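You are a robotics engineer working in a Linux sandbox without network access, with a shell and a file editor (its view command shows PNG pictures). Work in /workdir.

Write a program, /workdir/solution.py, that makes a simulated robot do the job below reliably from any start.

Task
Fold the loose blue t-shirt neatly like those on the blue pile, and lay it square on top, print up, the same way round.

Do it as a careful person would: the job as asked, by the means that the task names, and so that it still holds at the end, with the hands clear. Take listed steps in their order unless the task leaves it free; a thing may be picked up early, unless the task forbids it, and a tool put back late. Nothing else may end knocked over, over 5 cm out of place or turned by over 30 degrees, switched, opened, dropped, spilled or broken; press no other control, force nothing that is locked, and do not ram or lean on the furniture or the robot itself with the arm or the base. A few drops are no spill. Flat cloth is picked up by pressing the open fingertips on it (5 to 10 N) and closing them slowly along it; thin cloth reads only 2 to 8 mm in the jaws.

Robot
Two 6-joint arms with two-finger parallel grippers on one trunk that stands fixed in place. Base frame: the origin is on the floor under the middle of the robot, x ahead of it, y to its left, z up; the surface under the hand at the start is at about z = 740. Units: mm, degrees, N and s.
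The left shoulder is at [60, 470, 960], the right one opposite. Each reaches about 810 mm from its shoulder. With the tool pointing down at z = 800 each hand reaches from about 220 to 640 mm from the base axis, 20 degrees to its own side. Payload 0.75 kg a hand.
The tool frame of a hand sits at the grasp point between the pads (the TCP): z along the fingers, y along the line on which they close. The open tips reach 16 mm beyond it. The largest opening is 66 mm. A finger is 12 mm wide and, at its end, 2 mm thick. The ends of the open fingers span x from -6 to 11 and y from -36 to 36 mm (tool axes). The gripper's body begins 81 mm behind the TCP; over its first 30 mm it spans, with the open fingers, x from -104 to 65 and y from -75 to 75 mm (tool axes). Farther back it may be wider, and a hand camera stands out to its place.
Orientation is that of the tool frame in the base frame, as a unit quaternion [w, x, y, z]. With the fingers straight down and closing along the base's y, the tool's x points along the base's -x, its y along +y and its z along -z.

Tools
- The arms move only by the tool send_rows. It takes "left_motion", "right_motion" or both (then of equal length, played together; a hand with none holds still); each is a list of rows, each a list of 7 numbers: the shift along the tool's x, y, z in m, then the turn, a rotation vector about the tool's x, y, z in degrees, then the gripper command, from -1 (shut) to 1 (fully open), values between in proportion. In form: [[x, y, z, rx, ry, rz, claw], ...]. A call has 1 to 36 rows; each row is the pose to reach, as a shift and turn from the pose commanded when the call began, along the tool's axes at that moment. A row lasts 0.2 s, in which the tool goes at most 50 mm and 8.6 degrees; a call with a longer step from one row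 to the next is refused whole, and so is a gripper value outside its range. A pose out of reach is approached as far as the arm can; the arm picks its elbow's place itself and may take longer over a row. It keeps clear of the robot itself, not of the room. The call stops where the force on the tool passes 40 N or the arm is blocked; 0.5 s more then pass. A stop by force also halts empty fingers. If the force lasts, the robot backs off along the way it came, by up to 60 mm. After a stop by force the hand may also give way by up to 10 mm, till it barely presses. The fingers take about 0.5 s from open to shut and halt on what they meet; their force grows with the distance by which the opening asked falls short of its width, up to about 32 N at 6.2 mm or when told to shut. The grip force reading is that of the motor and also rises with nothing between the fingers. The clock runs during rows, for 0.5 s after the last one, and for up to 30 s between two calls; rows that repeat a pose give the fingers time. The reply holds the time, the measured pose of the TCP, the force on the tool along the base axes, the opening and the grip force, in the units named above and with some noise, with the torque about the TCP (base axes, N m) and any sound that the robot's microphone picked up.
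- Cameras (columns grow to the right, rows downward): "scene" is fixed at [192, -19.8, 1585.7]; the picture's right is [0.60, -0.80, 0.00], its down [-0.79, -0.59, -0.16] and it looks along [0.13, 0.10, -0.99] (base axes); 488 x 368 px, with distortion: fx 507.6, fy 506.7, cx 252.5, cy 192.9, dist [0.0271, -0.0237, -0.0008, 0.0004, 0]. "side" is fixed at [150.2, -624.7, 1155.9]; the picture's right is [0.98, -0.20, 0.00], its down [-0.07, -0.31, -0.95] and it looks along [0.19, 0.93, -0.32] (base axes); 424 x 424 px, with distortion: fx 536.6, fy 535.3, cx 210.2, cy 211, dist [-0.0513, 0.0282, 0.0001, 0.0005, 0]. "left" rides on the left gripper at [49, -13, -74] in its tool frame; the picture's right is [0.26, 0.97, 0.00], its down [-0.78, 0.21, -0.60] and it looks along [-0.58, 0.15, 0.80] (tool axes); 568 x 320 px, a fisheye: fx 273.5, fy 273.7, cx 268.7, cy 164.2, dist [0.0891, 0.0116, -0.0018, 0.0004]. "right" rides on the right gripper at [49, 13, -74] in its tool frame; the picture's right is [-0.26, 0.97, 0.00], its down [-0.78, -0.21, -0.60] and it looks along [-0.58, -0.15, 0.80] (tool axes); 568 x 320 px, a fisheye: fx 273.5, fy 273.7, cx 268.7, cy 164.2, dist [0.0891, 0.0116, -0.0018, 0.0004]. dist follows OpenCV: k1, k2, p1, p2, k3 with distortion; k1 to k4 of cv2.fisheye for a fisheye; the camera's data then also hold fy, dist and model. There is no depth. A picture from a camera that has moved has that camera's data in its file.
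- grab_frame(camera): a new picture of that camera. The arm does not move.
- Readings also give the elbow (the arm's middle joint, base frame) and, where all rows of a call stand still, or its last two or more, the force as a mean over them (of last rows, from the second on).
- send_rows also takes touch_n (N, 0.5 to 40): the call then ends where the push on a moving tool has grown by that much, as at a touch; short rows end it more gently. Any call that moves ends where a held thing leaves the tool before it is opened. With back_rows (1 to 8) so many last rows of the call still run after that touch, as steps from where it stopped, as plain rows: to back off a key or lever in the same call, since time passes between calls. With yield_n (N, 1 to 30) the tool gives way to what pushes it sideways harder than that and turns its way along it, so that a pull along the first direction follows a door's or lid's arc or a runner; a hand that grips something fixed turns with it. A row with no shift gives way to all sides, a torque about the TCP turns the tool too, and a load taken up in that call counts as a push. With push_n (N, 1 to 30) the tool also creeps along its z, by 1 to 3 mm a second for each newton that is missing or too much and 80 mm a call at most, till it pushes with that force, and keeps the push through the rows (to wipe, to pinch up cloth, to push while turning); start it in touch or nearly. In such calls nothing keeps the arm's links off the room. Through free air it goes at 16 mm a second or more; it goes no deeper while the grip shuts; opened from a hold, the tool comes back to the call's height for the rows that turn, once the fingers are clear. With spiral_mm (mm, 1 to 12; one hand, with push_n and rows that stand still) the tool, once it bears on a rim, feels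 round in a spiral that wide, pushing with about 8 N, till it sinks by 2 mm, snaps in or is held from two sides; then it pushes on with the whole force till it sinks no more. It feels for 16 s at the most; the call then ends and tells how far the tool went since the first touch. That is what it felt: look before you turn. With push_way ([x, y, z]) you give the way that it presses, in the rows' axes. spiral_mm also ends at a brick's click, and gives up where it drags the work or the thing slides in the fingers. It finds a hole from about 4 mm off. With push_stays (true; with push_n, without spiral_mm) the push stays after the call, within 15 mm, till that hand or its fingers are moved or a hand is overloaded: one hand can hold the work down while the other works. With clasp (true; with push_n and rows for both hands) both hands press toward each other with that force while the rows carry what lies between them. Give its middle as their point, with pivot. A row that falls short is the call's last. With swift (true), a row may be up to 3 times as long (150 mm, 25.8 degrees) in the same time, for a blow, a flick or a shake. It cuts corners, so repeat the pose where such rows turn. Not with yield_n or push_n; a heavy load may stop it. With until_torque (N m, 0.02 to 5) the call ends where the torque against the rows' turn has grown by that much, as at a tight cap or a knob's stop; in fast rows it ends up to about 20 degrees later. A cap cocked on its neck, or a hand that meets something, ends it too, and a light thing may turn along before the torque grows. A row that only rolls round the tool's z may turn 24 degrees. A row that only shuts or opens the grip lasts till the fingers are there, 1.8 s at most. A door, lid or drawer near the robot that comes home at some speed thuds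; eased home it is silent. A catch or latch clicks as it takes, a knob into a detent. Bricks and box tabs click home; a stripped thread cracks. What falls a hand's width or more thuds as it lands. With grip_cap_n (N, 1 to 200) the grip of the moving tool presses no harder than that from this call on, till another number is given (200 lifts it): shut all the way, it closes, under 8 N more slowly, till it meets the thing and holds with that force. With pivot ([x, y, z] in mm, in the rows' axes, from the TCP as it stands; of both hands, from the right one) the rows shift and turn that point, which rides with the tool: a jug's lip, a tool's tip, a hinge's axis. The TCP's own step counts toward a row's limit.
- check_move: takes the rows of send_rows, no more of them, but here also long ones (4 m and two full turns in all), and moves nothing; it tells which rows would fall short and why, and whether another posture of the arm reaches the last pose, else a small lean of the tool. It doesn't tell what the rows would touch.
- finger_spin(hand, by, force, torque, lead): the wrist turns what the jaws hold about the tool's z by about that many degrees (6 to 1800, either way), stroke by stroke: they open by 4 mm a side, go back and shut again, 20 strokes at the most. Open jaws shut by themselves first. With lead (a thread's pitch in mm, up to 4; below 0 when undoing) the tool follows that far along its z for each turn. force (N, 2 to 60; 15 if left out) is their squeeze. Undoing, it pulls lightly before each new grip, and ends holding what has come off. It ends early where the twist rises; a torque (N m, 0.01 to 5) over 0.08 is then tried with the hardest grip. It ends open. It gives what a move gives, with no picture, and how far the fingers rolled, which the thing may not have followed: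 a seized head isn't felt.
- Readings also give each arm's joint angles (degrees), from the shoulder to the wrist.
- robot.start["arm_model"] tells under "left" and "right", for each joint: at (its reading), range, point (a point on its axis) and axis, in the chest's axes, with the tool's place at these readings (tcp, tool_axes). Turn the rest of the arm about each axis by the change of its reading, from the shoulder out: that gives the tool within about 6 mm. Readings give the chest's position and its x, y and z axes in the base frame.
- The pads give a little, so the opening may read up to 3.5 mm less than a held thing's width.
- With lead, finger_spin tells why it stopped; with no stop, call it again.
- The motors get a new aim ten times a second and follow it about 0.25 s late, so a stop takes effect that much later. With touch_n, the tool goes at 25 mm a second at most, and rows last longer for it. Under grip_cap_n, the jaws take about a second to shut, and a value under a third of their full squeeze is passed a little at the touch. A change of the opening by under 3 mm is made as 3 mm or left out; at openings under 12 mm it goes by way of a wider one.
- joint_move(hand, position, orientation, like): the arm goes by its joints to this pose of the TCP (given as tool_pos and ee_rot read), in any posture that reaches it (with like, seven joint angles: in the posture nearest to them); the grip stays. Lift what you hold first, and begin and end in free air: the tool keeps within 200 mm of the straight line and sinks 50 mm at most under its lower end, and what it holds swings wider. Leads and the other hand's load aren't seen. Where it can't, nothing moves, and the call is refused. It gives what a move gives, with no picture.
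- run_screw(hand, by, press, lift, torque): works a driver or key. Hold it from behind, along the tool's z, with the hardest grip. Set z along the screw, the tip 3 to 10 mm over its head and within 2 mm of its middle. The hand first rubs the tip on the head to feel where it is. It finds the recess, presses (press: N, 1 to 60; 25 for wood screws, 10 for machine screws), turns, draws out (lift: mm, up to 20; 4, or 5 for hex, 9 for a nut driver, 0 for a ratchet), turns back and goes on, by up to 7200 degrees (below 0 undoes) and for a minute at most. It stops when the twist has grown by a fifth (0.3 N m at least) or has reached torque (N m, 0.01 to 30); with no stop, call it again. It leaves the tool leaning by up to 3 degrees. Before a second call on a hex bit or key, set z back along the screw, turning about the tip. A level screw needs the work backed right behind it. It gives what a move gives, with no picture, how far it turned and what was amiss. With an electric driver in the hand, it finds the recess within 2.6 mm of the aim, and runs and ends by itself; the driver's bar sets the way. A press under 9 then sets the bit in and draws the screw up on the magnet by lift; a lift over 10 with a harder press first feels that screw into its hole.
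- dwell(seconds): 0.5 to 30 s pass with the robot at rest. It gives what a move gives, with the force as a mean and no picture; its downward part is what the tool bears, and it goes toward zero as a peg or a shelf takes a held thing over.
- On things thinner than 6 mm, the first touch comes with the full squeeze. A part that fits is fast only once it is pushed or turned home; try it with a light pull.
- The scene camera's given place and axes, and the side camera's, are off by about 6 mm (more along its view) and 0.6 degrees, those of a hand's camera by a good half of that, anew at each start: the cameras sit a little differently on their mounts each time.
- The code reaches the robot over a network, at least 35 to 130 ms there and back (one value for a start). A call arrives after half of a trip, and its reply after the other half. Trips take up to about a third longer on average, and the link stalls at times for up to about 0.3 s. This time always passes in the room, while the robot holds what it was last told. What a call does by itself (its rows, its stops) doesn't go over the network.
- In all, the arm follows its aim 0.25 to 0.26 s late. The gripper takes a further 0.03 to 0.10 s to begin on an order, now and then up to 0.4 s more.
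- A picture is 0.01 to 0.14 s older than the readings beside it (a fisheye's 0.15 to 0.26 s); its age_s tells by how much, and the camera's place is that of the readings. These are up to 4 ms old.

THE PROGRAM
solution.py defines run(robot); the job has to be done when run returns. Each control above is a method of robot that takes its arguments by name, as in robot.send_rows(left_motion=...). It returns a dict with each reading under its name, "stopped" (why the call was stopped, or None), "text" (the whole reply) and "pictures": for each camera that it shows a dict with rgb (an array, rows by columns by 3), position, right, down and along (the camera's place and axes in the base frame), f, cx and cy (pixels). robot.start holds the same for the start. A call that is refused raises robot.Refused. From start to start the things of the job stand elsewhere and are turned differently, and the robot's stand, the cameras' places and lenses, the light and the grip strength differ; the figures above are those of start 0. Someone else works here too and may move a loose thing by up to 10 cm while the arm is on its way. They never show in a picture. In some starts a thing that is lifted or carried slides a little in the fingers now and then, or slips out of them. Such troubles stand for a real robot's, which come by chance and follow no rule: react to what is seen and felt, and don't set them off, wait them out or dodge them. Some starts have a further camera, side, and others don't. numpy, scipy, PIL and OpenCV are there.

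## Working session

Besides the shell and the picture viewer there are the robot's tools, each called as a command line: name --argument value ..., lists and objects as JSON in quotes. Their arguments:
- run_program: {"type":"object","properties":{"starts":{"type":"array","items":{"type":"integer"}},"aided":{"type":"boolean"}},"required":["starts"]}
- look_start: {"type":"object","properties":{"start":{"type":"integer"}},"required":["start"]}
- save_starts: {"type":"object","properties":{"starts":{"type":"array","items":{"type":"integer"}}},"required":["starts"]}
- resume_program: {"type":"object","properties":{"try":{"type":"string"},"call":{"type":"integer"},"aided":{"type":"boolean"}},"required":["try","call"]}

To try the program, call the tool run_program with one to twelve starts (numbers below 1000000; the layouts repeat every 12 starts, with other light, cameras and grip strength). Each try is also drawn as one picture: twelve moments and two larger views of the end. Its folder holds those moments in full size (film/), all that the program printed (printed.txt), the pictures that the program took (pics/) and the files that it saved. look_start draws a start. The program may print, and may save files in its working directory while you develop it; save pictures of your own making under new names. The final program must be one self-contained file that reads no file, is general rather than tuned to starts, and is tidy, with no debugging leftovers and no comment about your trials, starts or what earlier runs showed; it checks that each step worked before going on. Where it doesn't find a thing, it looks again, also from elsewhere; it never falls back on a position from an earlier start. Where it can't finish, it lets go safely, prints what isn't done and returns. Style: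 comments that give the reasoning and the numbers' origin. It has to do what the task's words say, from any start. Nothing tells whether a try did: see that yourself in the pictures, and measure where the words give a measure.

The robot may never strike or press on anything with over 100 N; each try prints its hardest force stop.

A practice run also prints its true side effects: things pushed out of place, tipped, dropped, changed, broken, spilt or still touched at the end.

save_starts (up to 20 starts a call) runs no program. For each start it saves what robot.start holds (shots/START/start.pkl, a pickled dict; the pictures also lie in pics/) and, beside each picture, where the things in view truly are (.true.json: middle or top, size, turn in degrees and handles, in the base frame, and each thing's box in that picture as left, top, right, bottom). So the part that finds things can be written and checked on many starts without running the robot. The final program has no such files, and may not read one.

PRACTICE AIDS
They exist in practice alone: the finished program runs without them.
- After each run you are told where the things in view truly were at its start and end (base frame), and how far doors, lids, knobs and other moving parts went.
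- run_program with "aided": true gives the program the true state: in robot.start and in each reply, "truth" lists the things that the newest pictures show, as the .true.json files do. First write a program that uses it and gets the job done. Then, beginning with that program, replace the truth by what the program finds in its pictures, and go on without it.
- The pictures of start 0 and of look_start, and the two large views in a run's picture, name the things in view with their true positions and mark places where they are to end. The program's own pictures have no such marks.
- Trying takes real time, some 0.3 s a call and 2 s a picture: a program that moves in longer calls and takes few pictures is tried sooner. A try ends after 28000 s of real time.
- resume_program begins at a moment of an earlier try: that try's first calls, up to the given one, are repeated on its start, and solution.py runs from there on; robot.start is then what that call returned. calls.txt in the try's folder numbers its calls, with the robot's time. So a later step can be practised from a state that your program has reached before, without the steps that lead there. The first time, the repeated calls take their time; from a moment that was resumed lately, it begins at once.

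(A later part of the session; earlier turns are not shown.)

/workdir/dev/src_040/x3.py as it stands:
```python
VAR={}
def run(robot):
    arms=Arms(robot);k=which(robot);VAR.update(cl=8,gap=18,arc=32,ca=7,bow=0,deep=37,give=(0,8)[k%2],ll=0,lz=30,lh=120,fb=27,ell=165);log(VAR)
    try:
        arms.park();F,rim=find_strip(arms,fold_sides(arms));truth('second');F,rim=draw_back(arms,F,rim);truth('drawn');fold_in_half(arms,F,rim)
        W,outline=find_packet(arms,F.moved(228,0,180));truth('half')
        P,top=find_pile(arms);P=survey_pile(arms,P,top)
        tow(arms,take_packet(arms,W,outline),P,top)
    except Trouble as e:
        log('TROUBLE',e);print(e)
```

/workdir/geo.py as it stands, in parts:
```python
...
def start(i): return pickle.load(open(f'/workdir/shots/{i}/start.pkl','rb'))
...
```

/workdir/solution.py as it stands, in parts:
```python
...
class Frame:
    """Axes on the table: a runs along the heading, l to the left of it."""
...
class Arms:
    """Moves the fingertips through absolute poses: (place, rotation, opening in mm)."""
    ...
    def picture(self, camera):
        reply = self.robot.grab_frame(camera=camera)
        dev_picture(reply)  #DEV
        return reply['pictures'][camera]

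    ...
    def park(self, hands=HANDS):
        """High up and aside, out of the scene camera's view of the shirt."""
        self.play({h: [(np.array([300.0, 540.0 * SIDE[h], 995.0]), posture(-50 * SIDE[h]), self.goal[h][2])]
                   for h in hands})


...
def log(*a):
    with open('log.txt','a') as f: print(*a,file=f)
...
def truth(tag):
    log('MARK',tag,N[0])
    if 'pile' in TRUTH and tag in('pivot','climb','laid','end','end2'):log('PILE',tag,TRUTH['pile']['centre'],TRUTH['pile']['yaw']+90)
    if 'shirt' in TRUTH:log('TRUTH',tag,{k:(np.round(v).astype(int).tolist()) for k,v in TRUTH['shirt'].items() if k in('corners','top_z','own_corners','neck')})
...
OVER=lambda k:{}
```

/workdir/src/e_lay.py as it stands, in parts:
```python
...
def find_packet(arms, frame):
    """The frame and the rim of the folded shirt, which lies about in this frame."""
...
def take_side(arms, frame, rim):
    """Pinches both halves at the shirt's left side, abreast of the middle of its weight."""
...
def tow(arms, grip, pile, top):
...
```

```bash
cd /workdir && cat src/e_lay.py src/x3.py src/dev.py src/x5.py mk.py
```

```text
# ------------------------------------------------------------------ laying

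# The frame of a folded shirt has its origin in the middle of the fold and heads for the collar.
FOLDED = mirrored([(0, 94.5), (205, 94.5), (217, 68), (229, 53), (218, 25), (215, 0)])
PACKET = mirrored([(0, 94.5), (FOLDED_LENGTH, 94.5)])
CAMERA = np.array([47.0, -13.0, -90.0])     # the left hand's camera from its tips, tool axes


def find_packet(arms, frame):
    """The frame and the rim of the folded shirt, which lies about in this frame."""
    picture = arms.picture('scene')
    outline = PACKET
    frame, _ = match(picture, outline, frame, (110, 0), 200, 120, range(-30, 31, 3), 4, z=TABLE + 14)
    frame, fit = match(picture, outline, frame, (110, 0), 160, 8, np.arange(-3, 3.1, 0.5), 1, z=TABLE + 14)
    if fit < 0.85:
        raise Trouble('the folded shirt was not found')
    points = silhouette(arms, frame, (110, 0), TABLE + 14)
    rim = frame.local(points)
    frame = frame.moved(np.median(rim[(abs(rim[:, 1]) < 60) & (rim[:, 0] < 100), 0]), 0)
    log('packet', frame.origin[:2].round(), frame.heading, round(fit, 2), np.ptp(rim, axis=0).round())  #DEV
    return frame, frame.local(points)


def look_down(arms, place):
    """A picture from straight above this place; the camera looks down when the hand leans by 45 degrees."""
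    rot = posture(90, -45)
    arms.play({'left': [pose('left', np.r_[place[:2], 1130] - rot.apply(CAMERA), rot, 66)]})
    return arms.picture('left')


def find_pile(arms):
    """The frame of the pile's top shirt, to within the few centimetres that a hand's camera is off."""
    top = TABLE + 62
    for place in ((380, 460), (380, 660), (560, 460), (560, 660), (380, 280)):
        for _ in range(3):
            picture = look_down(arms, place)
            frame, fit = match(picture, FOLDED, Frame(place, 0).moved(-115, 0), (115, 0), 260, 180, range(-90, 90, 6), 6, z=top)
            log('pile?', place, frame(115, 0)[:2].round(), frame.heading, round(fit, 2))  #DEV
            if fit < 0.6 or np.linalg.norm(frame(115, 0)[:2] - place) < 45:
                break
            place = frame(115, 0)[:2]
        frame, fit = match(picture, FOLDED, frame, (115, 0), 170, 12, np.arange(-6, 6.1), 1.5, z=top)
        log('pile', frame(115, 0)[:2].round(), frame.heading, round(fit, 2))  #DEV
        if fit > 0.8:
            return frame, top
    raise Trouble('the pile was not found')


def sight(arms, spot, approach, across=False):
    """Hovers over the spot until its place, as this hand reads it, has settled."""
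    for _ in range(3):
        arms.play({spot.hand: spot.above(approach)})
        if spot.look(arms, across) < 14:
            break
        approach = approach[-1:]
    return spot.frame(*spot.edge)


def survey_pile(arms, frame, top):
    """The pile's frame as the left hand reads it in the posture in which it lays the shirt down."""
    far = Spot('left', FOLDED, frame, (205, 94.5), 0, 66, 43, top, top)
    shoulder = sight(arms, far, (120, 70, 30))
    near = Spot('left', FOLDED, far.frame, (40, 94.5), 0, 66, 43, top, top)
    heading = bearing(shoulder - sight(arms, near, (30,), across=True))
    arms.play({'left': near.above([90])})
    log('survey', Frame(shoulder, heading)(-90, -94.5).round(), round(heading, 1))  #DEV
    return Frame(shoulder, heading).moved(-205, -94.5)


def turn_round(arms, frame, rim, pile):
    """Tows the shirt by the middle of its fold to the pile's right, and swings it round there."""
    # The wrist has to go the long way round from where it looked at the pile.
    arms.play({'left': [pose('left', frame(0, -200, TABLE + 200), posture(0), 44)]})
    grip = Spot('left', rim, frame, (0, 0), -270, 44, VAR['fb'], z=TABLE + 12, thick=30)
    pinch(arms, [grip], within=7)
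    ell, low = 165, TABLE + 25
    start, goal = grip.frame(ell + grip.got[0], grip.got[1]), pile(ell, -315)
    goal[0] = max(goal[0], 410)
    while pile.local(goal)[1] > -315:
        goal[1] -= 2
    way, heading = bearing(goal - start), max(pile.heading, -8)
    axles = ([(start, t) for t in np.linspace(frame.heading - 180, way, 8)]
             + [(start + (goal - start) * u, way) for u in np.linspace(0, 1, 10)[1:]]
             + [(goal, t) for t in np.linspace(way, heading + 188, 22)[1:]])
    arms.play({'left': [pose('left', axle + ell * unit(t) + [0, 0, low], posture(t - 90), spare=35) for axle, t in axles]})
    show(arms, 'turned', ['left'])  #DEV
    let_go(arms, ['left'], 40)
    arms.play({'left': [pose('left', np.r_[goal[:2], TABLE + 190], posture(20), 66)]})
    return Frame(goal, heading).moved(-ell, 0)


def take_side(arms, frame, rim):
    """Pinches both halves at the shirt's left side, abreast of the middle of its weight."""
    corner = Spot('left', rim, frame, (0, side_at(rim, 1, 30)), 0, 44, 26, z=TABLE + 18, thick=30)
    sight(arms, corner, (90, 50, 24))
    grip = Spot('left', rim, corner.frame, (VAR['bal'], side_at(rim, 1, VAR['bal'])), 0, VAR['so'], VAR['sb'], z=TABLE + 12, thick=30)
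    pinch(arms, [grip], within=7, give=VAR['sg'])
    arms.picture('left')  #DEV
    log('got', grip.got.round(), (grip.frame.origin - frame.origin).round())  #DEV
    return grip


def towing(grip, axle, travel, z, lean):
    rot = Rot.from_rotvec(unit(travel + 90) * np.radians(lean)) * posture(travel - 90 + grip.azimuth)
    return pose(grip.hand, axle + VAR['ell'] * unit(travel) + [0, 0, z], rot, spare=35)


def tow(arms, grip, pile, top):
    ell, low = VAR['ell'], TABLE + 25
    begun, arrive = grip.frame.heading + 90, pile.heading + 90
    start, end = grip.frame(*grip.got) + (8 - VAR['sg'] - ell) * unit(begun), pile(grip.got[0] + VAR['fa'], grip.got[1] + VAR['fin'] - ell)
    u = np.linspace(0, 1, 200)[:, None]
    span = np.linalg.norm(end - start)
    axle = ((1 - u) ** 3 * start + 3 * u * (1 - u) ** 2 * (start + 0.2 * span * unit(begun))
            + 3 * u ** 2 * (1 - u) * (end - 0.6 * span * unit(arrive)) + u ** 3 * end)
    travel = np.array([bearing(step) for step in np.gradient(axle, axis=0)])
    across = pile.local(axle + ell * np.array([unit(t) for t in travel]))[:, 1]
    heights = np.interp(across, *np.transpose(VAR['climb']))
    length = np.r_[0, np.cumsum(np.hypot(np.linalg.norm(np.diff(axle, axis=0), axis=1), np.diff(heights)))]
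    picks = np.searchsorted(length, np.linspace(0, length[-1] - 1e-6, 2 + int(length[-1] / 34)))
    path = [towing(grip, axle[i], travel[i], top + heights[i], np.interp(across[i], (-100, 60), (0, VAR['lean']))) for i in picks]
    def mark(t): show(arms, t, ['left']); arms.picture('scene'); arms.picture('left'); truth(t)  #DEV
    cut = np.searchsorted(across[picks], VAR['climb'][0][0])
    arms.play({'left': path[:cut]}); mark('pivot')
    arms.play({'left': path[cut:]}); mark('laid')
    let_go(arms, ['left'], 40)
    look_down(arms, pile(95, 0)); truth('end')
VAR={}
def run(robot):
    arms=Arms(robot);k=which(robot);VAR.update(cl=8,gap=18,arc=32,ca=7,bow=0,deep=35,give=0,ll=-9,lz=30,lh=120,fb=27,bal=95,so=66,sb=58,sg=10,lean=0,ell=130,fa=6,fin=22,climb=[(-150,-37),(-130,10),(-110,45),(-85,62),(-50,62),(0,48),(50,30),(90,20)]);VAR.update(OVER(k));log(VAR)
    try:
        arms.park();F,rim=find_strip(arms,fold_sides(arms));truth('second');F,rim=draw_back(arms,F,rim);truth('drawn');fold_in_half(arms,F,rim)
        W,rim=find_packet(arms,F.moved(228,0,180));truth('half')
        P,top=find_pile(arms);W=turn_round(arms,W,rim,P);P=survey_pile(arms,P,top);log('P',P.origin,P.heading,'W',W.origin,W.heading);arms.park()
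        W,rim=find_packet(arms,W);truth('round')
        tow(arms,take_side(arms,W,rim),P,top)
        arms.park();arms.picture('scene');truth('end2')
    except Trouble as e:
        log('TROUBLE',e);print(e)
OVER=lambda k:{}

def log(*a):
    with open('log.txt','a') as f: print(*a,file=f)
def show(arms,tag,hs=HANDS):
    l=arms.last
    log(tag,'t',l['time_s'],*[f"| {h[0]} {arms.goal[h][0].round(0)} e{arms.lag(h).round(0)} F{np.round(l[h+'_contact_force'])} w{l[h+'_gripper_width']}" for h in hs])
TRUTH={};N=[0]
def dev_picture(rep):
    N[0]+='scene' in rep['pictures']
    for t in rep.get('truth',[]):
        if t['name']=='blue t-shirt':TRUTH['shirt']=t
        elif t['centre'][2]>785:TRUTH['pile']=t
def truth(tag):
    log('MARK',tag,N[0])
    if 'pile' in TRUTH and tag in('pivot','climb','laid','end','end2'):log('PILE',tag,TRUTH['pile']['centre'],TRUTH['pile']['yaw']+90)
    if 'shirt' in TRUTH:log('TRUTH',tag,{k:(np.round(v).astype(int).tolist()) for k,v in TRUTH['shirt'].items() if k in('corners','top_z','own_corners','neck')})
def which(robot):
    p=np.array(robot.start['left_tool_pos']);return KEYS[min(KEYS,key=lambda k:np.linalg.norm(p-k))]
VAR={}
def run(robot):
    arms=Arms(robot);VAR.update(fb=27,bal=95,so=66,sb=58,sg=10,lean=45,ell=130,fin=70,climb=[(-150,-37),(-125,5),(-105,40),(-85,50),(-60,48),(0,32),(50,22),(85,18)]);VAR.update(OVER);log(VAR)
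    try:
        if 'P' not in VAR:
            W,rim=find_packet(arms,Frame((440,0),180));truth('half')
            P,top=find_pile(arms);P=survey_pile(arms,P,top);log('P',P.origin,P.heading)
            W=turn_round(arms,W,rim,P);log('W',W.origin,W.heading)
        else:P,W,top=Frame(*VAR['P']),Frame(*VAR['W']),802
        W,rim=find_packet(arms,W);truth('round')
        tow(arms,take_side(arms,W,rim),P,top)
        arms.park();arms.picture('scene');truth('end2')
    except Trouble as e:
        log('TROUBLE',e);print(e)
OVER={}
import sys,pickle,glob,os
keys={tuple(pickle.load(open(f,'rb'))['left_tool_pos']):int(f.split('/')[1]) for f in glob.glob('shots/*/start.pkl')}
fs=sorted(glob.glob('src/[a-z]_*.py'))
src=''.join(open(f).read() for f in fs)
if sys.argv[1:]==['final']:
    src=''.join(l for l in src.splitlines(True) if '#DEV' not in l)
else:
    src+=open('src/dev.py').read()+f"KEYS={keys!r}\n"+''.join(open('src/'+a+'.py').read()+'\n' for a in sys.argv[1:])
open('solution.py','w').write(src);compile(src,'s','exec')
```

```bash
cd /workdir && cat runs/045_start1/log.txt | cut -c1-260 | tail -40; cat ev.py pv.py tm.py; ls runs/045_start1 runs/045_start0
```

```text
  miss right [-4. -2.]
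shut t 34.5 | r [ 511. -173.  729.] e[ 3.  9. 13.] F[-3. -1. 12.] w3.2
pull [  0. -53.   0.]
locate [207.  57.] -7.8 0.98
MARK pulled 6
TRUTH pulled {'corners': [[525, -239, 750], [643, 94, 749], [233, 156, 752], [191, -108, 742]], 'top_z': 765, 'own_corners': [[191, -108, 742], [234, 139, 746], [552, -37, 752], [525, -239, 750]], 'neck': [641, -6, 742]}
end t 41.3 | r [548.  40. 764.] e[-1. -2. -5.] F[ 7.  7. -1.] w3.2
locate [211.  62.] -8.8 0.98
MARK hold1 7
TRUTH hold1 {'corners': [[621, -96, 747], [644, 92, 749], [233, 155, 752], [206, -27, 759]], 'top_z': 778, 'own_corners': [[213, -21, 751], [234, 139, 746], [560, -9, 754], [566, 39, 778]], 'neck': [641, -8, 742]}
  lies [91. 89.] wish [87. 81.] pull [-2. 15.] [(20, 90), (70, 91), (120, 90), (170, 89), (220, 90)]
end t 42.7 | r [548.  54. 764.] e[-0. -1. -3.] F[2. 2. 1.] w3.2
locate [213.  62.] -7.3 0.99
MARK hold1 8
TRUTH hold1 {'corners': [[632, -78, 742], [647, 103, 749], [233, 155, 752], [211, -26, 749]], 'top_z': 780, 'own_corners': [[219, -22, 752], [234, 137, 746], [564, 7, 753], [564, 54, 780]], 'neck': [645, 3, 742]}
  lies [92. 88.] wish [87. 81.] pull [-2. 13.] [(20, 90), (70, 91), (120, 90), (170, 90), (220, 88)]
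end t 44.0 | r [548.  68. 764.] e[-0. -3. -2.] F[-10. -12.   3.] w3.2
locate [216.  60.] -5.3 0.99
MARK hold1 9
TRUTH hold1 {'corners': [[638, -65, 742], [647, 116, 749], [232, 153, 752], [216, -29, 749]], 'top_z': 781, 'own_corners': [[224, -24, 752], [234, 136, 747], [567, 19, 752], [564, 65, 781]], 'neck': [649, 16, 742]}
  lies [92. 87.] wish [87. 81.] pull [-1. 11.] [(20, 90), (70, 90), (120, 90), (170, 89), (220, 88), (399, 87)]
strip [216.  61.] -5.0 len 434.0 w [183, 185, 180, 181, 187] off 4.8
MARK second 10
TRUTH second {'corners': [[633, -71, 748], [646, 116, 749], [232, 153, 752], [216, -29, 748]], 'top_z': 768, 'own_corners': [[223, -24, 751], [234, 136, 746], [567, 13, 756], [566, 76, 767]], 'neck': [649, 16, 742]}
pull -1 [-14.  -4.   0.] to [202.  57.   0.] -5
  look right [-20.  10.] -4 0.99 lag [1. 1. 5.] tilt 16.0 az 180.0 rise 0
down t 60.7 | r [221. -21. 732.] e[ 2.  5. 14.] F[-3. -6. 15.] w36.7
  look right [13. -1.] 0 0.97 lag [ 2.  5. 14.] tilt 16.0 az 180.0 rise 1
  miss right [13. -3.]
down t 63.7 | r [234. -25. 734.] e[ 1.  3. 12.] F[ -4. -10.  14.] w36.7
  look right [ 3. -2.] -4 0.99 lag [ 1.  3. 12.] tilt 16.0 az 180.0 rise 2
  miss right [ 4. -0.]
shut t 65.6 | r [234. -25. 734.] e[ 2.  7. 12.] F[-2. -1. 11.] w5.0
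strip [204.  50.] -3.9 len 434.0 w [175, 183, 182, 183, 186] off 0.0
MARK drawn 11
TRUTH drawn {'corners': [[625, -72, 750], [632, 114, 750], [214, 138, 752], [207, -35, 748]], 'top_z': 767, 'own_corners': [[215, -28, 748], [217, 121, 747], [554, 9, 756], [550, 74, 766]], 'neck': [637, 14, 742]}
corners [array([411.,  91.]), array([418., -91.])]
  look left [ 20. -12.] -4 0.99 lag [-1. -2.  5.] tilt 24.0 az -45.0 rise 0
  look right [22.  8.] 0 0.99 lag [-4.  2.  2.] tilt 30.0 az 45.0 rise 0
TROUBLE a place to grip is out of reach
# end views: the last top view of each run, rectified in the true pile frame shifted by the picture's own error, + truth numbers
import glob,cv2,numpy as np,re,sys,ast
from geo import *
exec(open('src/a_base.py').read());exec(open('src/b_see.py').read())
ims=[]
for r in sorted(sum((glob.glob(f'runs/{q}*') for q in sys.argv[1].split(',')),[]),key=lambda r:(r[:8],int(r.split('start')[1]))):
    L=open(r+'/log.txt').read()
    m=re.findall(r'PILE end \[(\S+), (\S+), \S+ (\S+)',L)
    if not m:continue
    x,y,h=map(float,m[-1]);F=Frame((x,y),h).moved(-114.5,0)
    m0=re.findall(r'PILE pivot \[(\S+), (\S+), \S+ (\S+)',L)
    T=ast.literal_eval(re.findall(r'TRUTH end (.*)',L)[-1]);c=F.local(np.array(T['corners'],float));c=c[np.lexsort((c[:,1]>0,c[:,0]>110))]
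    print(r[5:],'drag',(F.local(np.array([x,y]))-F.local(np.array(m0[0][:2],float))).round() if m0 else '',round(h-float(m0[0][2])) if m0 else '','corners',c.round().astype(int).tolist(),'yaw',round(bearing(c[1]-c[0])-90),'hem',F.local(np.array(T['own_corners'][:2],float)).round().astype(int).tolist(),'neck',F.local(np.array(T['neck'],float)).round(),'top',T['top_z'])
    p=loadpic(sorted(glob.glob(r+'/pics/*left.png'))[-1]);im=np.ascontiguousarray(plan_view(p,np.ascontiguousarray(p['rgb'][:,:,::-1]),F.moved(115,0),822,170,1)[0][::-1,::-1])
    cv2.putText(im,r[5:8]+' '+r.split('start')[1],(3,14),0,0.45,(0,255,255),1);im[330:333,10:199]=(0,255,255);im[50:279,5:8]=(0,255,255);ims.append(im)
c=int(sys.argv[2])
while len(ims)%c:ims.append(ims[0]*0)
cv2.imwrite('m.png',np.vstack([np.hstack(ims[i:i+c]) for i in range(0,len(ims),c)]))
# packet views in the strip's last frame: first landing, last landing, released
import glob,cv2,numpy as np,re,sys
from geo import *
exec(open('src/a_base.py').read());exec(open('src/b_see.py').read())
ims=[]
for r in sorted(sum((glob.glob(f'runs/{q}*') for q in sys.argv[1].split(',')),[]),key=lambda r:(r[:8],int(r.split('start')[1]))):
    L=open(r+'/log.txt').read()
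    if 'MARK half' not in L:continue
    x,y,h=map(float,re.findall(r'strip \[ *(\S+) +(\S+) *\] (\S+)',L)[-1]);F=Frame((x,y),h)
    sc=sorted(glob.glob(r+'/pics/*scene.png'));n=[int(v) for v in re.findall(r'MARK land (\d+)',L)];col=[]
    for i in ((n[0],n[-1]) if len(sys.argv)<4 else ())+(int(re.findall(r'MARK half (\d+)',L)[-1]),):
        p=loadpic(sc[i]);im=np.ascontiguousarray(plan_view(p,np.ascontiguousarray(p['rgb'][:,:,::-1]),F.moved(110,0),752,140,1)[0][::-1,::-1])
        for a in(0,220):im[250-a,::6]=(0,255,255)
        for l in(-94,94):im[::6,140-l]=(0,255,255)
        cv2.putText(im,r[5:8]+' '+r.split('start')[1],(3,14),0,0.45,(0,255,255),1);col.append(im)
    ims.append(np.vstack(col))
c=int(sys.argv[2])
while len(ims)%c:ims.append(ims[0]*0)
cv2.imwrite('m.png',np.vstack([np.hstack(ims[i:i+c]) for i in range(0,len(ims),c)]))
# usage: tm.py run marks(comma) scale cols xr yr [z]: the scene picture last taken before each mark
import sys,glob,os;from geo import *
sc=float(sys.argv[3]);cols=int(sys.argv[4]);xr=eval(sys.argv[5]);yr=eval(sys.argv[6]);z=float(sys.argv[7]) if sys.argv[7:] else 748;ims=[]
for m in sys.argv[2].split(','):
  for r in sorted(glob.glob(f'/workdir/runs/{sys.argv[1]}*'),key=lambda r:int(r.split('start')[1])):
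    fs=sorted(glob.glob(r+'/pics/*scene.png'));t,_,o=m.partition('-')
    n=[int(l.split()[2]) for l in open(r+'/log.txt') if l.startswith('MARK '+t+' ')]
    if n:
        f=fs[n[-1]-int(o or 0)];im=top(loadpic(f),z,xr,yr,sc);cv2.putText(im,r.split('start')[1]+' '+os.path.basename(f)[:3],(3,14),0,0.45,(0,255,255),1);ims.append(im)
while len(ims)%cols:ims.append(ims[0]*0)
cv2.imwrite('/workdir/m.png',np.vstack([np.hstack(ims[i:i+cols]) for i in range(0,len(ims),cols)]))
runs/045_start0:
calls.txt
film
film.png
log.txt
pics
printed.txt
solution.py

runs/045_start1:
calls.txt
film
film.png
log.txt
pics
printed.txt
solution.py
```

```bash
cd /workdir && for k in 0 4 5 8 11; do grep -E "^P |got|shut t" runs/045_start$k/log.txt | tail -4| cut -c1-200; done; cat runs/045_start4/calls.txt | tail -40 | cut -c1-120
```

```text
shut t 103.3 | l [416. -21. 730.] e[-1. -6. 14.] F[-5.  6. 11.] w3.5
P [241.64944467 404.17137653   0.        ] 3.84035770628736 W [294.04965537 105.43807647   0.        ] 8.0
shut t 139.3 | l [355. 170. 737.] e[ 4. -6. 10.] F[-3.  1. 11.] w10.0
got [95. 67.] [-17.  -3.   0.]
shut t 103.5 | l [419.  40. 737.] e[ 3. -5.  9.] F[-3.  4.  8.] w3.5
P [213.94228801 477.60466183   0.        ] -11.224196551216844 W [246.60576866 122.06895924   0.        ] -8.0
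shut t 134.4 | l [311. 173. 737.] e[  4. -11.  12.] F[-3.  1. 17.] w11.1
got [95. 64.] [-11.  -2.   0.]
shut t 105.4 | l [414. -35. 733.] e[  1. -10.  13.] F[-4.  6. 10.] w3.6
P [274.02085533 379.45140541   0.        ] 2.000000000000017 W [290.76624528  71.84842766   0.        ] 2.0
shut t 136.2 | l [358. 126. 734.] e[  4. -10.  13.] F[-1.  4. 14.] w9.9
got [94. 72.] [-5. -0.  0.]
shut t 79.8 | l [423. -13. 728.] e[  2. -10.  13.] F[-11.  11.  11.] w3.4
P [291.66709783 337.04010997   0.        ] 21.849843901782812 W [410.96552638  50.38756617   0.        ] 17.0
shut t 116.0 | l [453. 128. 734.] e[ 6. -5. 11.] F[ 3. -2. 11.] w10.2
got [95. 67.] [0. 1. 0.]
shut t 101.8 | l [398.  30. 732.] e[ 1. -7. 11.] F[-8. 10. 10.] w5.0
P [239.39167055 427.26346817   0.        ] 27.73570458892838 W [391.47559591 161.16815543   0.        ] 26.0
shut t 140.0 | l [404. 242. 737.] e[ 6. -6.  9.] F[-0.  1. 10.] w9.4
got [95. 72.] [-11. -15.   0.]
75 93.8 s send_rows
76 93.9 s grab_frame
77 97.0 s send_rows
78 100.4 s send_rows
79 100.5 s grab_frame
80 101.9 s send_rows
81 103.5 s send_rows
82 111.3 s send_rows
83 112.7 s send_rows
84 114.3 s send_rows
85 116.7 s send_rows
86 119.7 s send_rows
87 119.8 s grab_frame
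88 120.6 s send_rows
89 120.7 s grab_frame
90 122.2 s send_rows
91 122.3 s grab_frame
92 123.3 s send_rows
93 125.0 s send_rows
94 125.1 s grab_frame
95 125.3 s grab_frame
96 128.2 s send_rows
97 128.3 s grab_frame
98 130.0 s send_rows
99 130.1 s grab_frame
100 131.5 s send_rows
101 133.0 s send_rows
102 134.4 s send_rows
103 134.5 s grab_frame
104 136.3 s send_rows
105 136.4 s grab_frame
106 136.5 s grab_frame
107 138.9 s send_rows
108 139.0 s grab_frame
109 139.1 s grab_frame
110 145.3 s send_rows
111 148.5 s send_rows
112 148.6 s grab_frame
113 152.8 s send_rows
114 152.9 s grab_frame
```

```bash
cd /workdir && for k in 0 4 5 8 11; do grep -E "TRUTH (round|pivot|laid|end) |^(pivot|laid) t" runs/045_start$k/log.txt | sed -e "s/'corners'.*'top_z'/top/" | cut -c1-200; echo; done; ls runs/045_start4/pics | tail -12;  ls runs/045_start8/pics | tail -12; cat mm.py
```

```text
TRUTH round {top: 780, 'own_corners': [[462, 216, 746], [491, 82, 747], [381, 149, 750], [333, 136, 762]], 'neck': [462, 137, 746]}
pivot t 140.6 | l [351. 238. 765.] e[-2. -3. -4.] F[ 7. -7. -6.] w9.8
TRUTH pivot {top: 809, 'own_corners': [[445, 287, 753], [478, 156, 747], [371, 227, 745], [322, 217, 759]], 'neck': [449, 211, 746]}
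laid t 143.3 | l [337. 500. 822.] e[ 2. -4.  2.] F[ 1. -0.  4.] w9.8
TRUTH laid {top: 872, 'own_corners': [[423, 458, 808], [451, 361, 810], [357, 476, 809], [308, 467, 821]], 'neck': [430, 436, 830]}
TRUTH end {top: 856, 'own_corners': [[423, 458, 808], [451, 361, 810], [358, 473, 811], [308, 464, 824]], 'neck': [431, 436, 829]}

TRUTH round {top: 789, 'own_corners': [[424, 178, 746], [438, 44, 746], [325, 140, 765], [290, 161, 755]], 'neck': [413, 107, 746]}
pivot t 136.3 | l [275. 307. 765.] e[ 1. -4. -2.] F[ 5. -6. -6.] w10.5
TRUTH pivot {top: 806, 'own_corners': [[377, 328, 746], [408, 196, 746], [292, 290, 761], [254, 291, 777]], 'neck': [377, 257, 746]}
laid t 138.9 | l [330. 542. 823.] e[-4. -5. -1.] F[-8. -2.  2.] w10.5
TRUTH laid {top: 864, 'own_corners': [[353, 480, 812], [394, 384, 810], [341, 531, 820], [306, 544, 837]], 'neck': [396, 462, 806]}
TRUTH end {top: 854, 'own_corners': [[353, 480, 812], [394, 383, 809], [338, 523, 824], [308, 556, 832]], 'neck': [399, 459, 808]}

TRUTH round {top: 787, 'own_corners': [[473, 140, 750], [479, -13, 746], [359, 74, 745], [382, 47, 750]], 'neck': [452, 64, 746]}
pivot t 137.7 | l [380. 223. 765.] e[-1.  2. -5.] F[ 9. -7. -6.] w8.3
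TRUTH pivot {top: 809, 'own_corners': [[488, 243, 750], [486, 89, 746], [373, 187, 745], [400, 167, 753]], 'neck': [463, 170, 746]}
laid t 140.4 | l [370. 477. 822.] e[ 0. -5.  0.] F[ 2. -1.  5.] w8.3
TRUTH laid {top: 872, 'own_corners': [[430, 417, 808], [481, 328, 810], [368, 426, 807], [399, 411, 818]], 'neck': [457, 418, 829]}
TRUTH end {top: 846, 'own_corners': [[430, 417, 808], [481, 328, 810], [368, 426, 807], [400, 408, 820]], 'neck': [458, 418, 827]}

TRUTH round {top: 781, 'own_corners': [[554, 190, 748], [616, 40, 749], [482, 39, 745], [453, 72, 745]], 'neck': [565, 111, 746]}
pivot t 117.3 | l [450. 204. 765.] e[ 0.  2. -8.] F[11. -7. -5.] w10.2
TRUTH pivot {top: 796, 'own_corners': [[550, 252, 749], [585, 95, 749], [454, 121, 745], [433, 161, 744]], 'neck': [550, 176, 746]}
laid t 120.0 | l [353. 457. 822.] e[ 1. -4. -3.] F[ 9. -1. -2.] w10.2
TRUTH laid {top: 859, 'own_corners': [[446, 436, 810], [502, 344, 809], [369, 365, 807], [344, 411, 806]], 'neck': [455, 428, 835]}
TRUTH end {top: 846, 'own_corners': [[447, 437, 812], [502, 344, 809], [369, 364, 807], [343, 409, 807]], 'neck': [459, 427, 833]}

TRUTH round {top: 781, 'own_corners': [[482, 335, 747], [579, 215, 746], [435, 216, 756], [434, 214, 745]], 'neck': [524, 258, 746]}
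pivot t 141.9 | l [399. 321. 765.] e[-5. -4. -4.] F[ 6. -3. -6.] w9.0
TRUTH pivot {top: 796, 'own_corners': [[488, 387, 749], [550, 246, 746], [413, 296, 755], [411, 293, 745]], 'neck': [510, 303, 746]}
laid t 144.7 | l [285. 558. 822.] e[ 0. -5. -5.] F[ 7.  2. -2.] w9.0
TRUTH laid {top: 852, 'own_corners': [[376, 534, 818], [447, 459, 809], [307, 526, 818], [303, 523, 808]], 'neck': [403, 533, 824]}
TRUTH end {top: 850, 'own_corners': [[379, 536, 817], [447, 459, 809], [308, 522, 822], [304, 520, 809]], 'neck': [406, 531, 822]}

121_scene.json
121_scene.png
122_left.json
122_left.png
124_scene.json
124_scene.png
125_left.json
125_left.png
129_left.json
129_left.png
131_scene.json
131_scene.png
108_scene.json
108_scene.png
109_left.json
109_left.png
111_scene.json
111_scene.png
112_left.json
112_left.png
115_left.json
115_left.png
118_scene.json
118_scene.png
# usage: mm.py cols scale run:cams:lo:hi ...
import sys,glob,cv2,numpy as np,os
cols=int(sys.argv[1]);sc=float(sys.argv[2]);fs=[]
for a in sys.argv[3:]:
    r,cams,lo,hi=(a.split(':')+['0','9999'])[:4] if a.count(':')<3 else a.split(':')
    for d in sorted(glob.glob(f'/workdir/runs/{r}')):
        fs+=[f for f in sorted(glob.glob(d+'/pics/*.png')) if os.path.basename(f)[:-4].split('_')[1] in cams.split(',') and int(lo)<=int(os.path.basename(f).split('_')[0])<=int(hi)]
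w,h=int(568*sc),int(330*sc)
C=np.zeros((h*((len(fs)+cols-1)//cols),w*cols,3),np.uint8)
for k,f in enumerate(fs):
    im=cv2.imread(f);s=min(w/im.shape[1],h/im.shape[0]);im=cv2.resize(im,(int(im.shape[1]*s),int(im.shape[0]*s)),interpolation=cv2.INTER_AREA if s<1 else cv2.INTER_CUBIC)
    cv2.putText(im,f.split('/')[-3].split('start')[-1]+':'+os.path.basename(f)[:-4],(3,14),0,0.45,(0,255,255),1)
    C[k//cols*h:k//cols*h+im.shape[0],k%cols*w:k%cols*w+im.shape[1]]=im
cv2.imwrite('/workdir/m.png',C);print(len(fs),C.shape)
```

```bash
cd /workdir && python mm.py 5 0.66 045_start4:left,scene:105:112 045_start8:left,scene:104:116 045_start5:left,scene:117:200; ls runs/045_start4/pics | tail -24 | grep png | tr '\n' ' '
```

```text
19 (868, 1870, 3)
106_left.png 109_scene.png 110_scene.png 112_left.png 114_left.png 119_left.png 121_scene.png 122_left.png 124_scene.png 125_left.png 129_left.png 131_scene.png 
```

View /workdir/m.png

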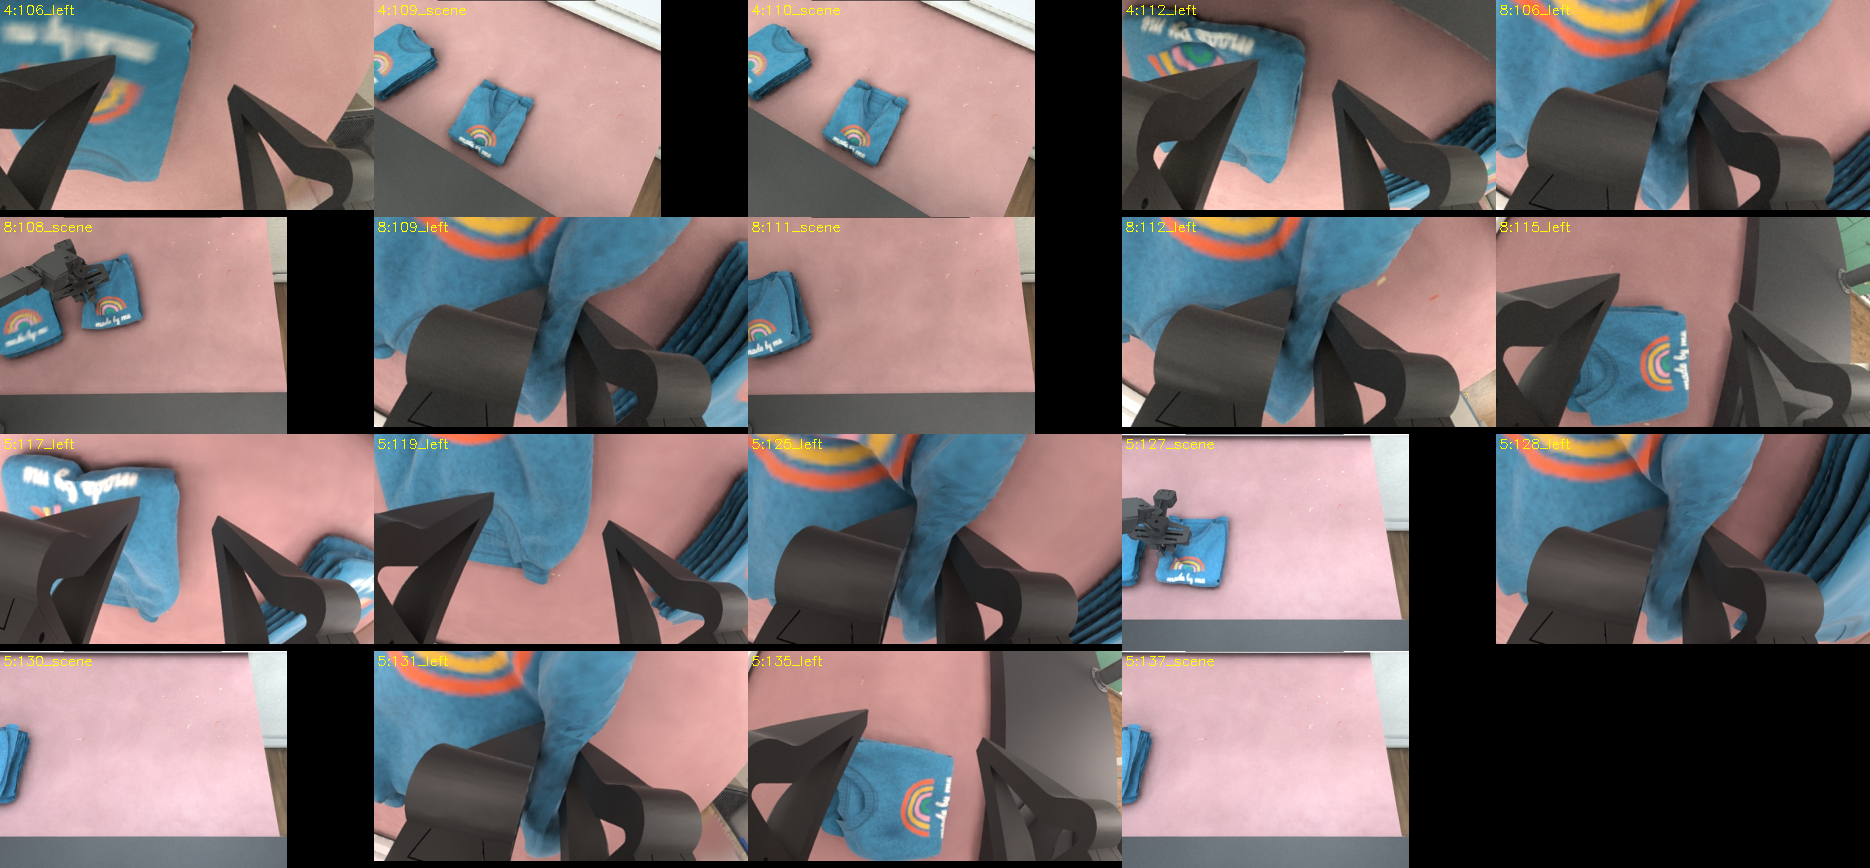

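```bash
cd /workdir && cat > rs.py <<'E'
# builds src/rs.py: time -> (start, P, W) for resuming just before the side pinch
import glob,re,sys
D={}
for r in sorted(sum((glob.glob(f'runs/{q}*') for q in sys.argv[1].split(',')),[])):
    L=open(r+'/log.txt').read()
    m=re.search(r'^P \[ *(\S+) +(\S+) .*?\] (\S+) W \[ *(\S+) +(\S+) .*?\] (\S+)',L,re.M)
    if not m or 'MARK end2' not in L:continue
    c=[l.split() for l in open(r+'/calls.txt') if l[0].isdigit()]
    p=[i for i in range(len(c)-1) if c[i][3]==c[i+1][3]=='grab_frame']
    i=p[-3]-1;v=list(map(float,m.groups()))
    D[float(c[i][1])]=(int(r.split('start')[1]),((v[0],v[1]),v[2]),((v[3],v[4]),v[5]));print(r,'call',c[i][0],c[i][1])
open('src/rs.py','w').write('RS=%r\n'%D)
E
python rs.py 045
cat > src/x5.py <<'E'
VAR={}
def run(robot):
    arms=Arms(robot);k,P,W=RS[min(RS,key=lambda t:abs(t-robot.start['time_s']))]
    VAR.update(fb=27,bal=95,so=66,sb=58,sg=10,lean=0,ell=130,fa=14,fin=28,climb=[(-150,-37),(-130,10),(-110,45),(-85,62),(-50,62),(0,48),(50,30),(90,20)]);VAR.update(OVER);log(VAR)
    try:
        P,W,top=Frame(*P),Frame(*W),802
        W,rim=find_packet(arms,W);truth('round')
        tow(arms,take_side(arms,W,rim),P,top)
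        arms.park();arms.picture('scene');truth('end2')
    except Trouble as e:
        log('TROUBLE',e);print(e)
E
cat ex.sh; sed -i 's/look_down(arms, pile(95, 0))/look_down(arms, pile(150, 10))/' src/e_lay.py
cat > ex.sh <<'E'
python mk.py rs $1 && echo "$2" >> solution.py
E
sh ex.sh x5 "OVER=dict(lean=45,fin=62)"
```

```text
runs/045_start0 call 95 129.8
runs/045_start11 call 94 129.1
runs/045_start4 call 93 125.0
runs/045_start5 call 98 126.4
runs/045_start8 call 79 106.0
# usage: sh ex.sh file "python lines"
python mk.py $1 && echo "$2" >> solution.py
```

resume_program --try "045_start8" --call 79 --aided true

```text
start 8: the program ran to its end; ended at 130 s after 22 calls; force stops 0; side effects: none; picture: runs/046_start8/film.png
truly, at the start (base frame, mm): blue t-shirt middle [428.0, -39.0, 742.0], its own corners (two of the hem, then the upper outer ends) [[205.0, -217.0, 742.0], [188.0, 115.0, 742.0], [530.0, 219.0, 743.0], [556.0, -285.0, 743.0]], the middle of its top edge [631.0, -28.0, 742.0], 100% lying open; folded blue t-shirt middle [408.0, 385.0, 792.0], turned -69.0 degrees; folded blue t-shirt middle [419.0, 384.0, 771.0], turned -67.0 degrees; folded blue t-shirt middle [412.0, 388.0, 750.0], turned -70.0 degrees
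truly, at the end (base frame, mm): blue t-shirt middle [384.0, 447.0, 803.0], its own corners (two of the hem, then the upper outer ends) [[470.0, 548.0, 789.0], [521.0, 412.0, 807.0], [386.0, 414.0, 807.0], [356.0, 459.0, 809.0]], the middle of its top edge [459.0, 506.0, 827.0], 27% lying open; folded blue t-shirt middle [404.0, 398.0, 792.0], turned -69.0 degrees; folded blue t-shirt middle [419.0, 384.0, 771.0], turned -67.0 degrees; folded blue t-shirt middle [411.0, 388.0, 750.0], turned -70.0 degrees
```

resume_program --try "045_start4" --call 93 --aided true

```text
start 4: the program ran to its end; ended at 149 s after 21 calls; force stops 0; side effects: none; picture: runs/047_start4/film.png
truly, at the start (base frame, mm): blue t-shirt middle [451.0, 41.0, 742.0], its own corners (two of the hem, then the upper outer ends) [[212.0, -115.0, 742.0], [228.0, 218.0, 742.0], [578.0, 287.0, 743.0], [554.0, -217.0, 743.0]], the middle of its top edge [654.0, 31.0, 742.0], 100% lying open; folded blue t-shirt middle [339.0, 468.0, 792.0], turned -106.0 degrees; folded blue t-shirt middle [347.0, 460.0, 771.0], turned -105.0 degrees; folded blue t-shirt middle [342.0, 469.0, 750.0], turned -108.0 degrees
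truly, at the end (base frame, mm): blue t-shirt middle [323.0, 528.0, 816.0], its own corners (two of the hem, then the upper outer ends) [[376.0, 512.0, 812.0], [410.0, 420.0, 809.0], [350.0, 565.0, 830.0], [322.0, 600.0, 824.0]], the middle of its top edge [416.0, 505.0, 813.0], 27% lying open; folded blue t-shirt middle [342.0, 486.0, 792.0], turned -113.0 degrees; folded blue t-shirt middle [347.0, 461.0, 771.0], turned -105.0 degrees; folded blue t-shirt middle [342.0, 469.0, 750.0], turned -108.0 degrees
```

resume_program --try "045_start5" --call 98 --aided true

```text
start 5: the program ran to its end; ended at 150 s after 22 calls; force stops 0; side effects: none; picture: runs/048_start5/film.png
truly, at the start (base frame, mm): blue t-shirt middle [446.0, -66.0, 742.0], its own corners (two of the hem, then the upper outer ends) [[228.0, -250.0, 742.0], [202.0, 82.0, 742.0], [541.0, 194.0, 743.0], [580.0, -308.0, 743.0]], the middle of its top edge [648.0, -50.0, 742.0], 100% lying open; folded blue t-shirt middle [395.0, 393.0, 792.0], turned -90.0 degrees
truly, at the end (base frame, mm): blue t-shirt middle [380.0, 455.0, 810.0], its own corners (two of the hem, then the upper outer ends) [[451.0, 472.0, 809.0], [503.0, 378.0, 809.0], [379.0, 466.0, 807.0], [414.0, 461.0, 820.0]], the middle of its top edge [468.0, 481.0, 821.0], 25% lying open; folded blue t-shirt middle [394.0, 405.0, 792.0], turned -91.0 degrees; folded blue t-shirt middle [407.0, 392.0, 771.0], turned -89.0 degrees; folded blue t-shirt middle [399.0, 396.0, 750.0], turned -92.0 degrees
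```

```bash
cd /workdir && sh ex.sh x5 "OVER=dict(lean=45,fin=56,sb=46,so=56,sg=8,bal=103)"
```

```text
(no output)
```

resume_program --try "045_start8" --call 79 --aided true

```text
start 8: the program ran to its end; ended at 129 s after 21 calls; force stops 0; side effects: none; picture: runs/049_start8/film.png
truly, at the start (base frame, mm): blue t-shirt middle [428.0, -39.0, 742.0], its own corners (two of the hem, then the upper outer ends) [[205.0, -217.0, 742.0], [188.0, 115.0, 742.0], [530.0, 219.0, 743.0], [556.0, -285.0, 743.0]], the middle of its top edge [631.0, -28.0, 742.0], 100% lying open; folded blue t-shirt middle [408.0, 385.0, 792.0], turned -69.0 degrees; folded blue t-shirt middle [419.0, 384.0, 771.0], turned -67.0 degrees; folded blue t-shirt middle [412.0, 388.0, 750.0], turned -70.0 degrees
truly, at the end (base frame, mm): blue t-shirt middle [394.0, 433.0, 808.0], its own corners (two of the hem, then the upper outer ends) [[464.0, 553.0, 754.0], [535.0, 388.0, 805.0], [400.0, 393.0, 807.0], [370.0, 445.0, 808.0]], the middle of its top edge [468.0, 497.0, 809.0], 30% lying open; folded blue t-shirt middle [405.0, 396.0, 792.0], turned -68.0 degrees; folded blue t-shirt middle [419.0, 384.0, 771.0], turned -67.0 degrees; folded blue t-shirt middle [411.0, 389.0, 750.0], turned -70.0 degrees
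```

resume_program --try "045_start4" --call 93 --aided true

```text
start 4: the program ran to its end; ended at 149 s after 21 calls; force stops 0; side effects: none; picture: runs/050_start4/film.png
truly, at the start (base frame, mm): blue t-shirt middle [451.0, 41.0, 742.0], its own corners (two of the hem, then the upper outer ends) [[212.0, -115.0, 742.0], [228.0, 218.0, 742.0], [578.0, 287.0, 743.0], [554.0, -217.0, 743.0]], the middle of its top edge [654.0, 31.0, 742.0], 100% lying open; folded blue t-shirt middle [339.0, 468.0, 792.0], turned -106.0 degrees; folded blue t-shirt middle [347.0, 460.0, 771.0], turned -105.0 degrees; folded blue t-shirt middle [342.0, 469.0, 750.0], turned -108.0 degrees
truly, at the end (base frame, mm): blue t-shirt middle [321.0, 517.0, 816.0], its own corners (two of the hem, then the upper outer ends) [[401.0, 505.0, 818.0], [397.0, 400.0, 809.0], [352.0, 555.0, 830.0], [318.0, 587.0, 816.0]], the middle of its top edge [421.0, 500.0, 821.0], 27% lying open; folded blue t-shirt middle [342.0, 485.0, 792.0], turned -112.0 degrees; folded blue t-shirt middle [347.0, 461.0, 771.0], turned -105.0 degrees; folded blue t-shirt middle [342.0, 469.0, 750.0], turned -108.0 degrees
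```

resume_program --try "045_start5" --call 98 --aided true

```text
start 5: the program ran to its end; ended at 151 s after 22 calls; force stops 0; side effects: none; picture: runs/051_start5/film.png
truly, at the start (base frame, mm): blue t-shirt middle [446.0, -66.0, 742.0], its own corners (two of the hem, then the upper outer ends) [[228.0, -250.0, 742.0], [202.0, 82.0, 742.0], [541.0, 194.0, 743.0], [580.0, -308.0, 743.0]], the middle of its top edge [648.0, -50.0, 742.0], 100% lying open; folded blue t-shirt middle [395.0, 393.0, 792.0], turned -90.0 degrees
truly, at the end (base frame, mm): blue t-shirt middle [379.0, 442.0, 815.0], its own corners (two of the hem, then the upper outer ends) [[437.0, 454.0, 808.0], [497.0, 354.0, 809.0], [378.0, 446.0, 807.0], [412.0, 447.0, 820.0]], the middle of its top edge [466.0, 470.0, 821.0], 27% lying open; folded blue t-shirt middle [394.0, 415.0, 792.0], turned -93.0 degrees; folded blue t-shirt middle [407.0, 392.0, 771.0], turned -89.0 degrees; folded blue t-shirt middle [399.0, 396.0, 750.0], turned -92.0 degrees
```

```bash
cd /workdir && python ev.py 046,047,048,049,050,051 3; grep -h "shut t" runs/04[6-9]*/log.txt runs/05[01]*/log.txt
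```

```text
046_start8 drag [ 1. 14.] 0 corners [[32, -37], [21, 110], [236, -41], [233, 114]] yaw 4 hem [[230, 116], [229, -29]] neck [205.  81.] top 848
047_start4 drag [-4. 18.] -7 corners [[-2, -72], [-13, 108], [211, -54], [143, 142]] yaw 4 hem [[136, 37], [203, -34]] neck [175.  46.] top 840
048_start5 drag [-1. 12.] -1 corners [[23, -48], [7, 120], [228, -43], [168, 138]] yaw 5 hem [[170, 68], [224, -25]] neck [187.  77.] top 839
049_start8 drag [ 1. 11.] 1 corners [[37, -54], [24, 111], [237, -71], [222, 131]] yaw 4 hem [[228, 123], [232, -56]] neck [211.  70.] top 853
050_start4 drag [-4. 17.] -6 corners [[1, -79], [-8, 104], [205, -71], [147, 132]] yaw 3 hem [[162, 41], [197, -58]] neck [182.  44.] top 840
051_start5 drag [-2. 22.] -3 corners [[22, -72], [0, 97], [226, -71], [150, 131]] yaw 7 hem [[155, 41], [221, -56]] neck [184.  59.] top 841
shut t 116.0 | l [450. 124. 734.] e[ 9. -1. 11.] F[-3.  2. 11.] w10.8
shut t 134.2 | l [308. 168. 737.] e[ 8. -2. 11.] F[-5.  4. 18.] w11.6
shut t 136.3 | l [357. 117. 734.] e[ 8. -1. 14.] F[-2. -0. 15.] w8.5
shut t 115.2 | l [453. 135. 737.] e[ 8.  3. 10.] F[-5.  3. 12.] w8.1
shut t 134.3 | l [315. 178. 737.] e[ 8. -1. 12.] F[-6.  6. 19.] w8.4
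shut t 136.3 | l [362. 126. 734.] e[ 8. -1. 14.] F[-1. -1. 12.] w6.2
```

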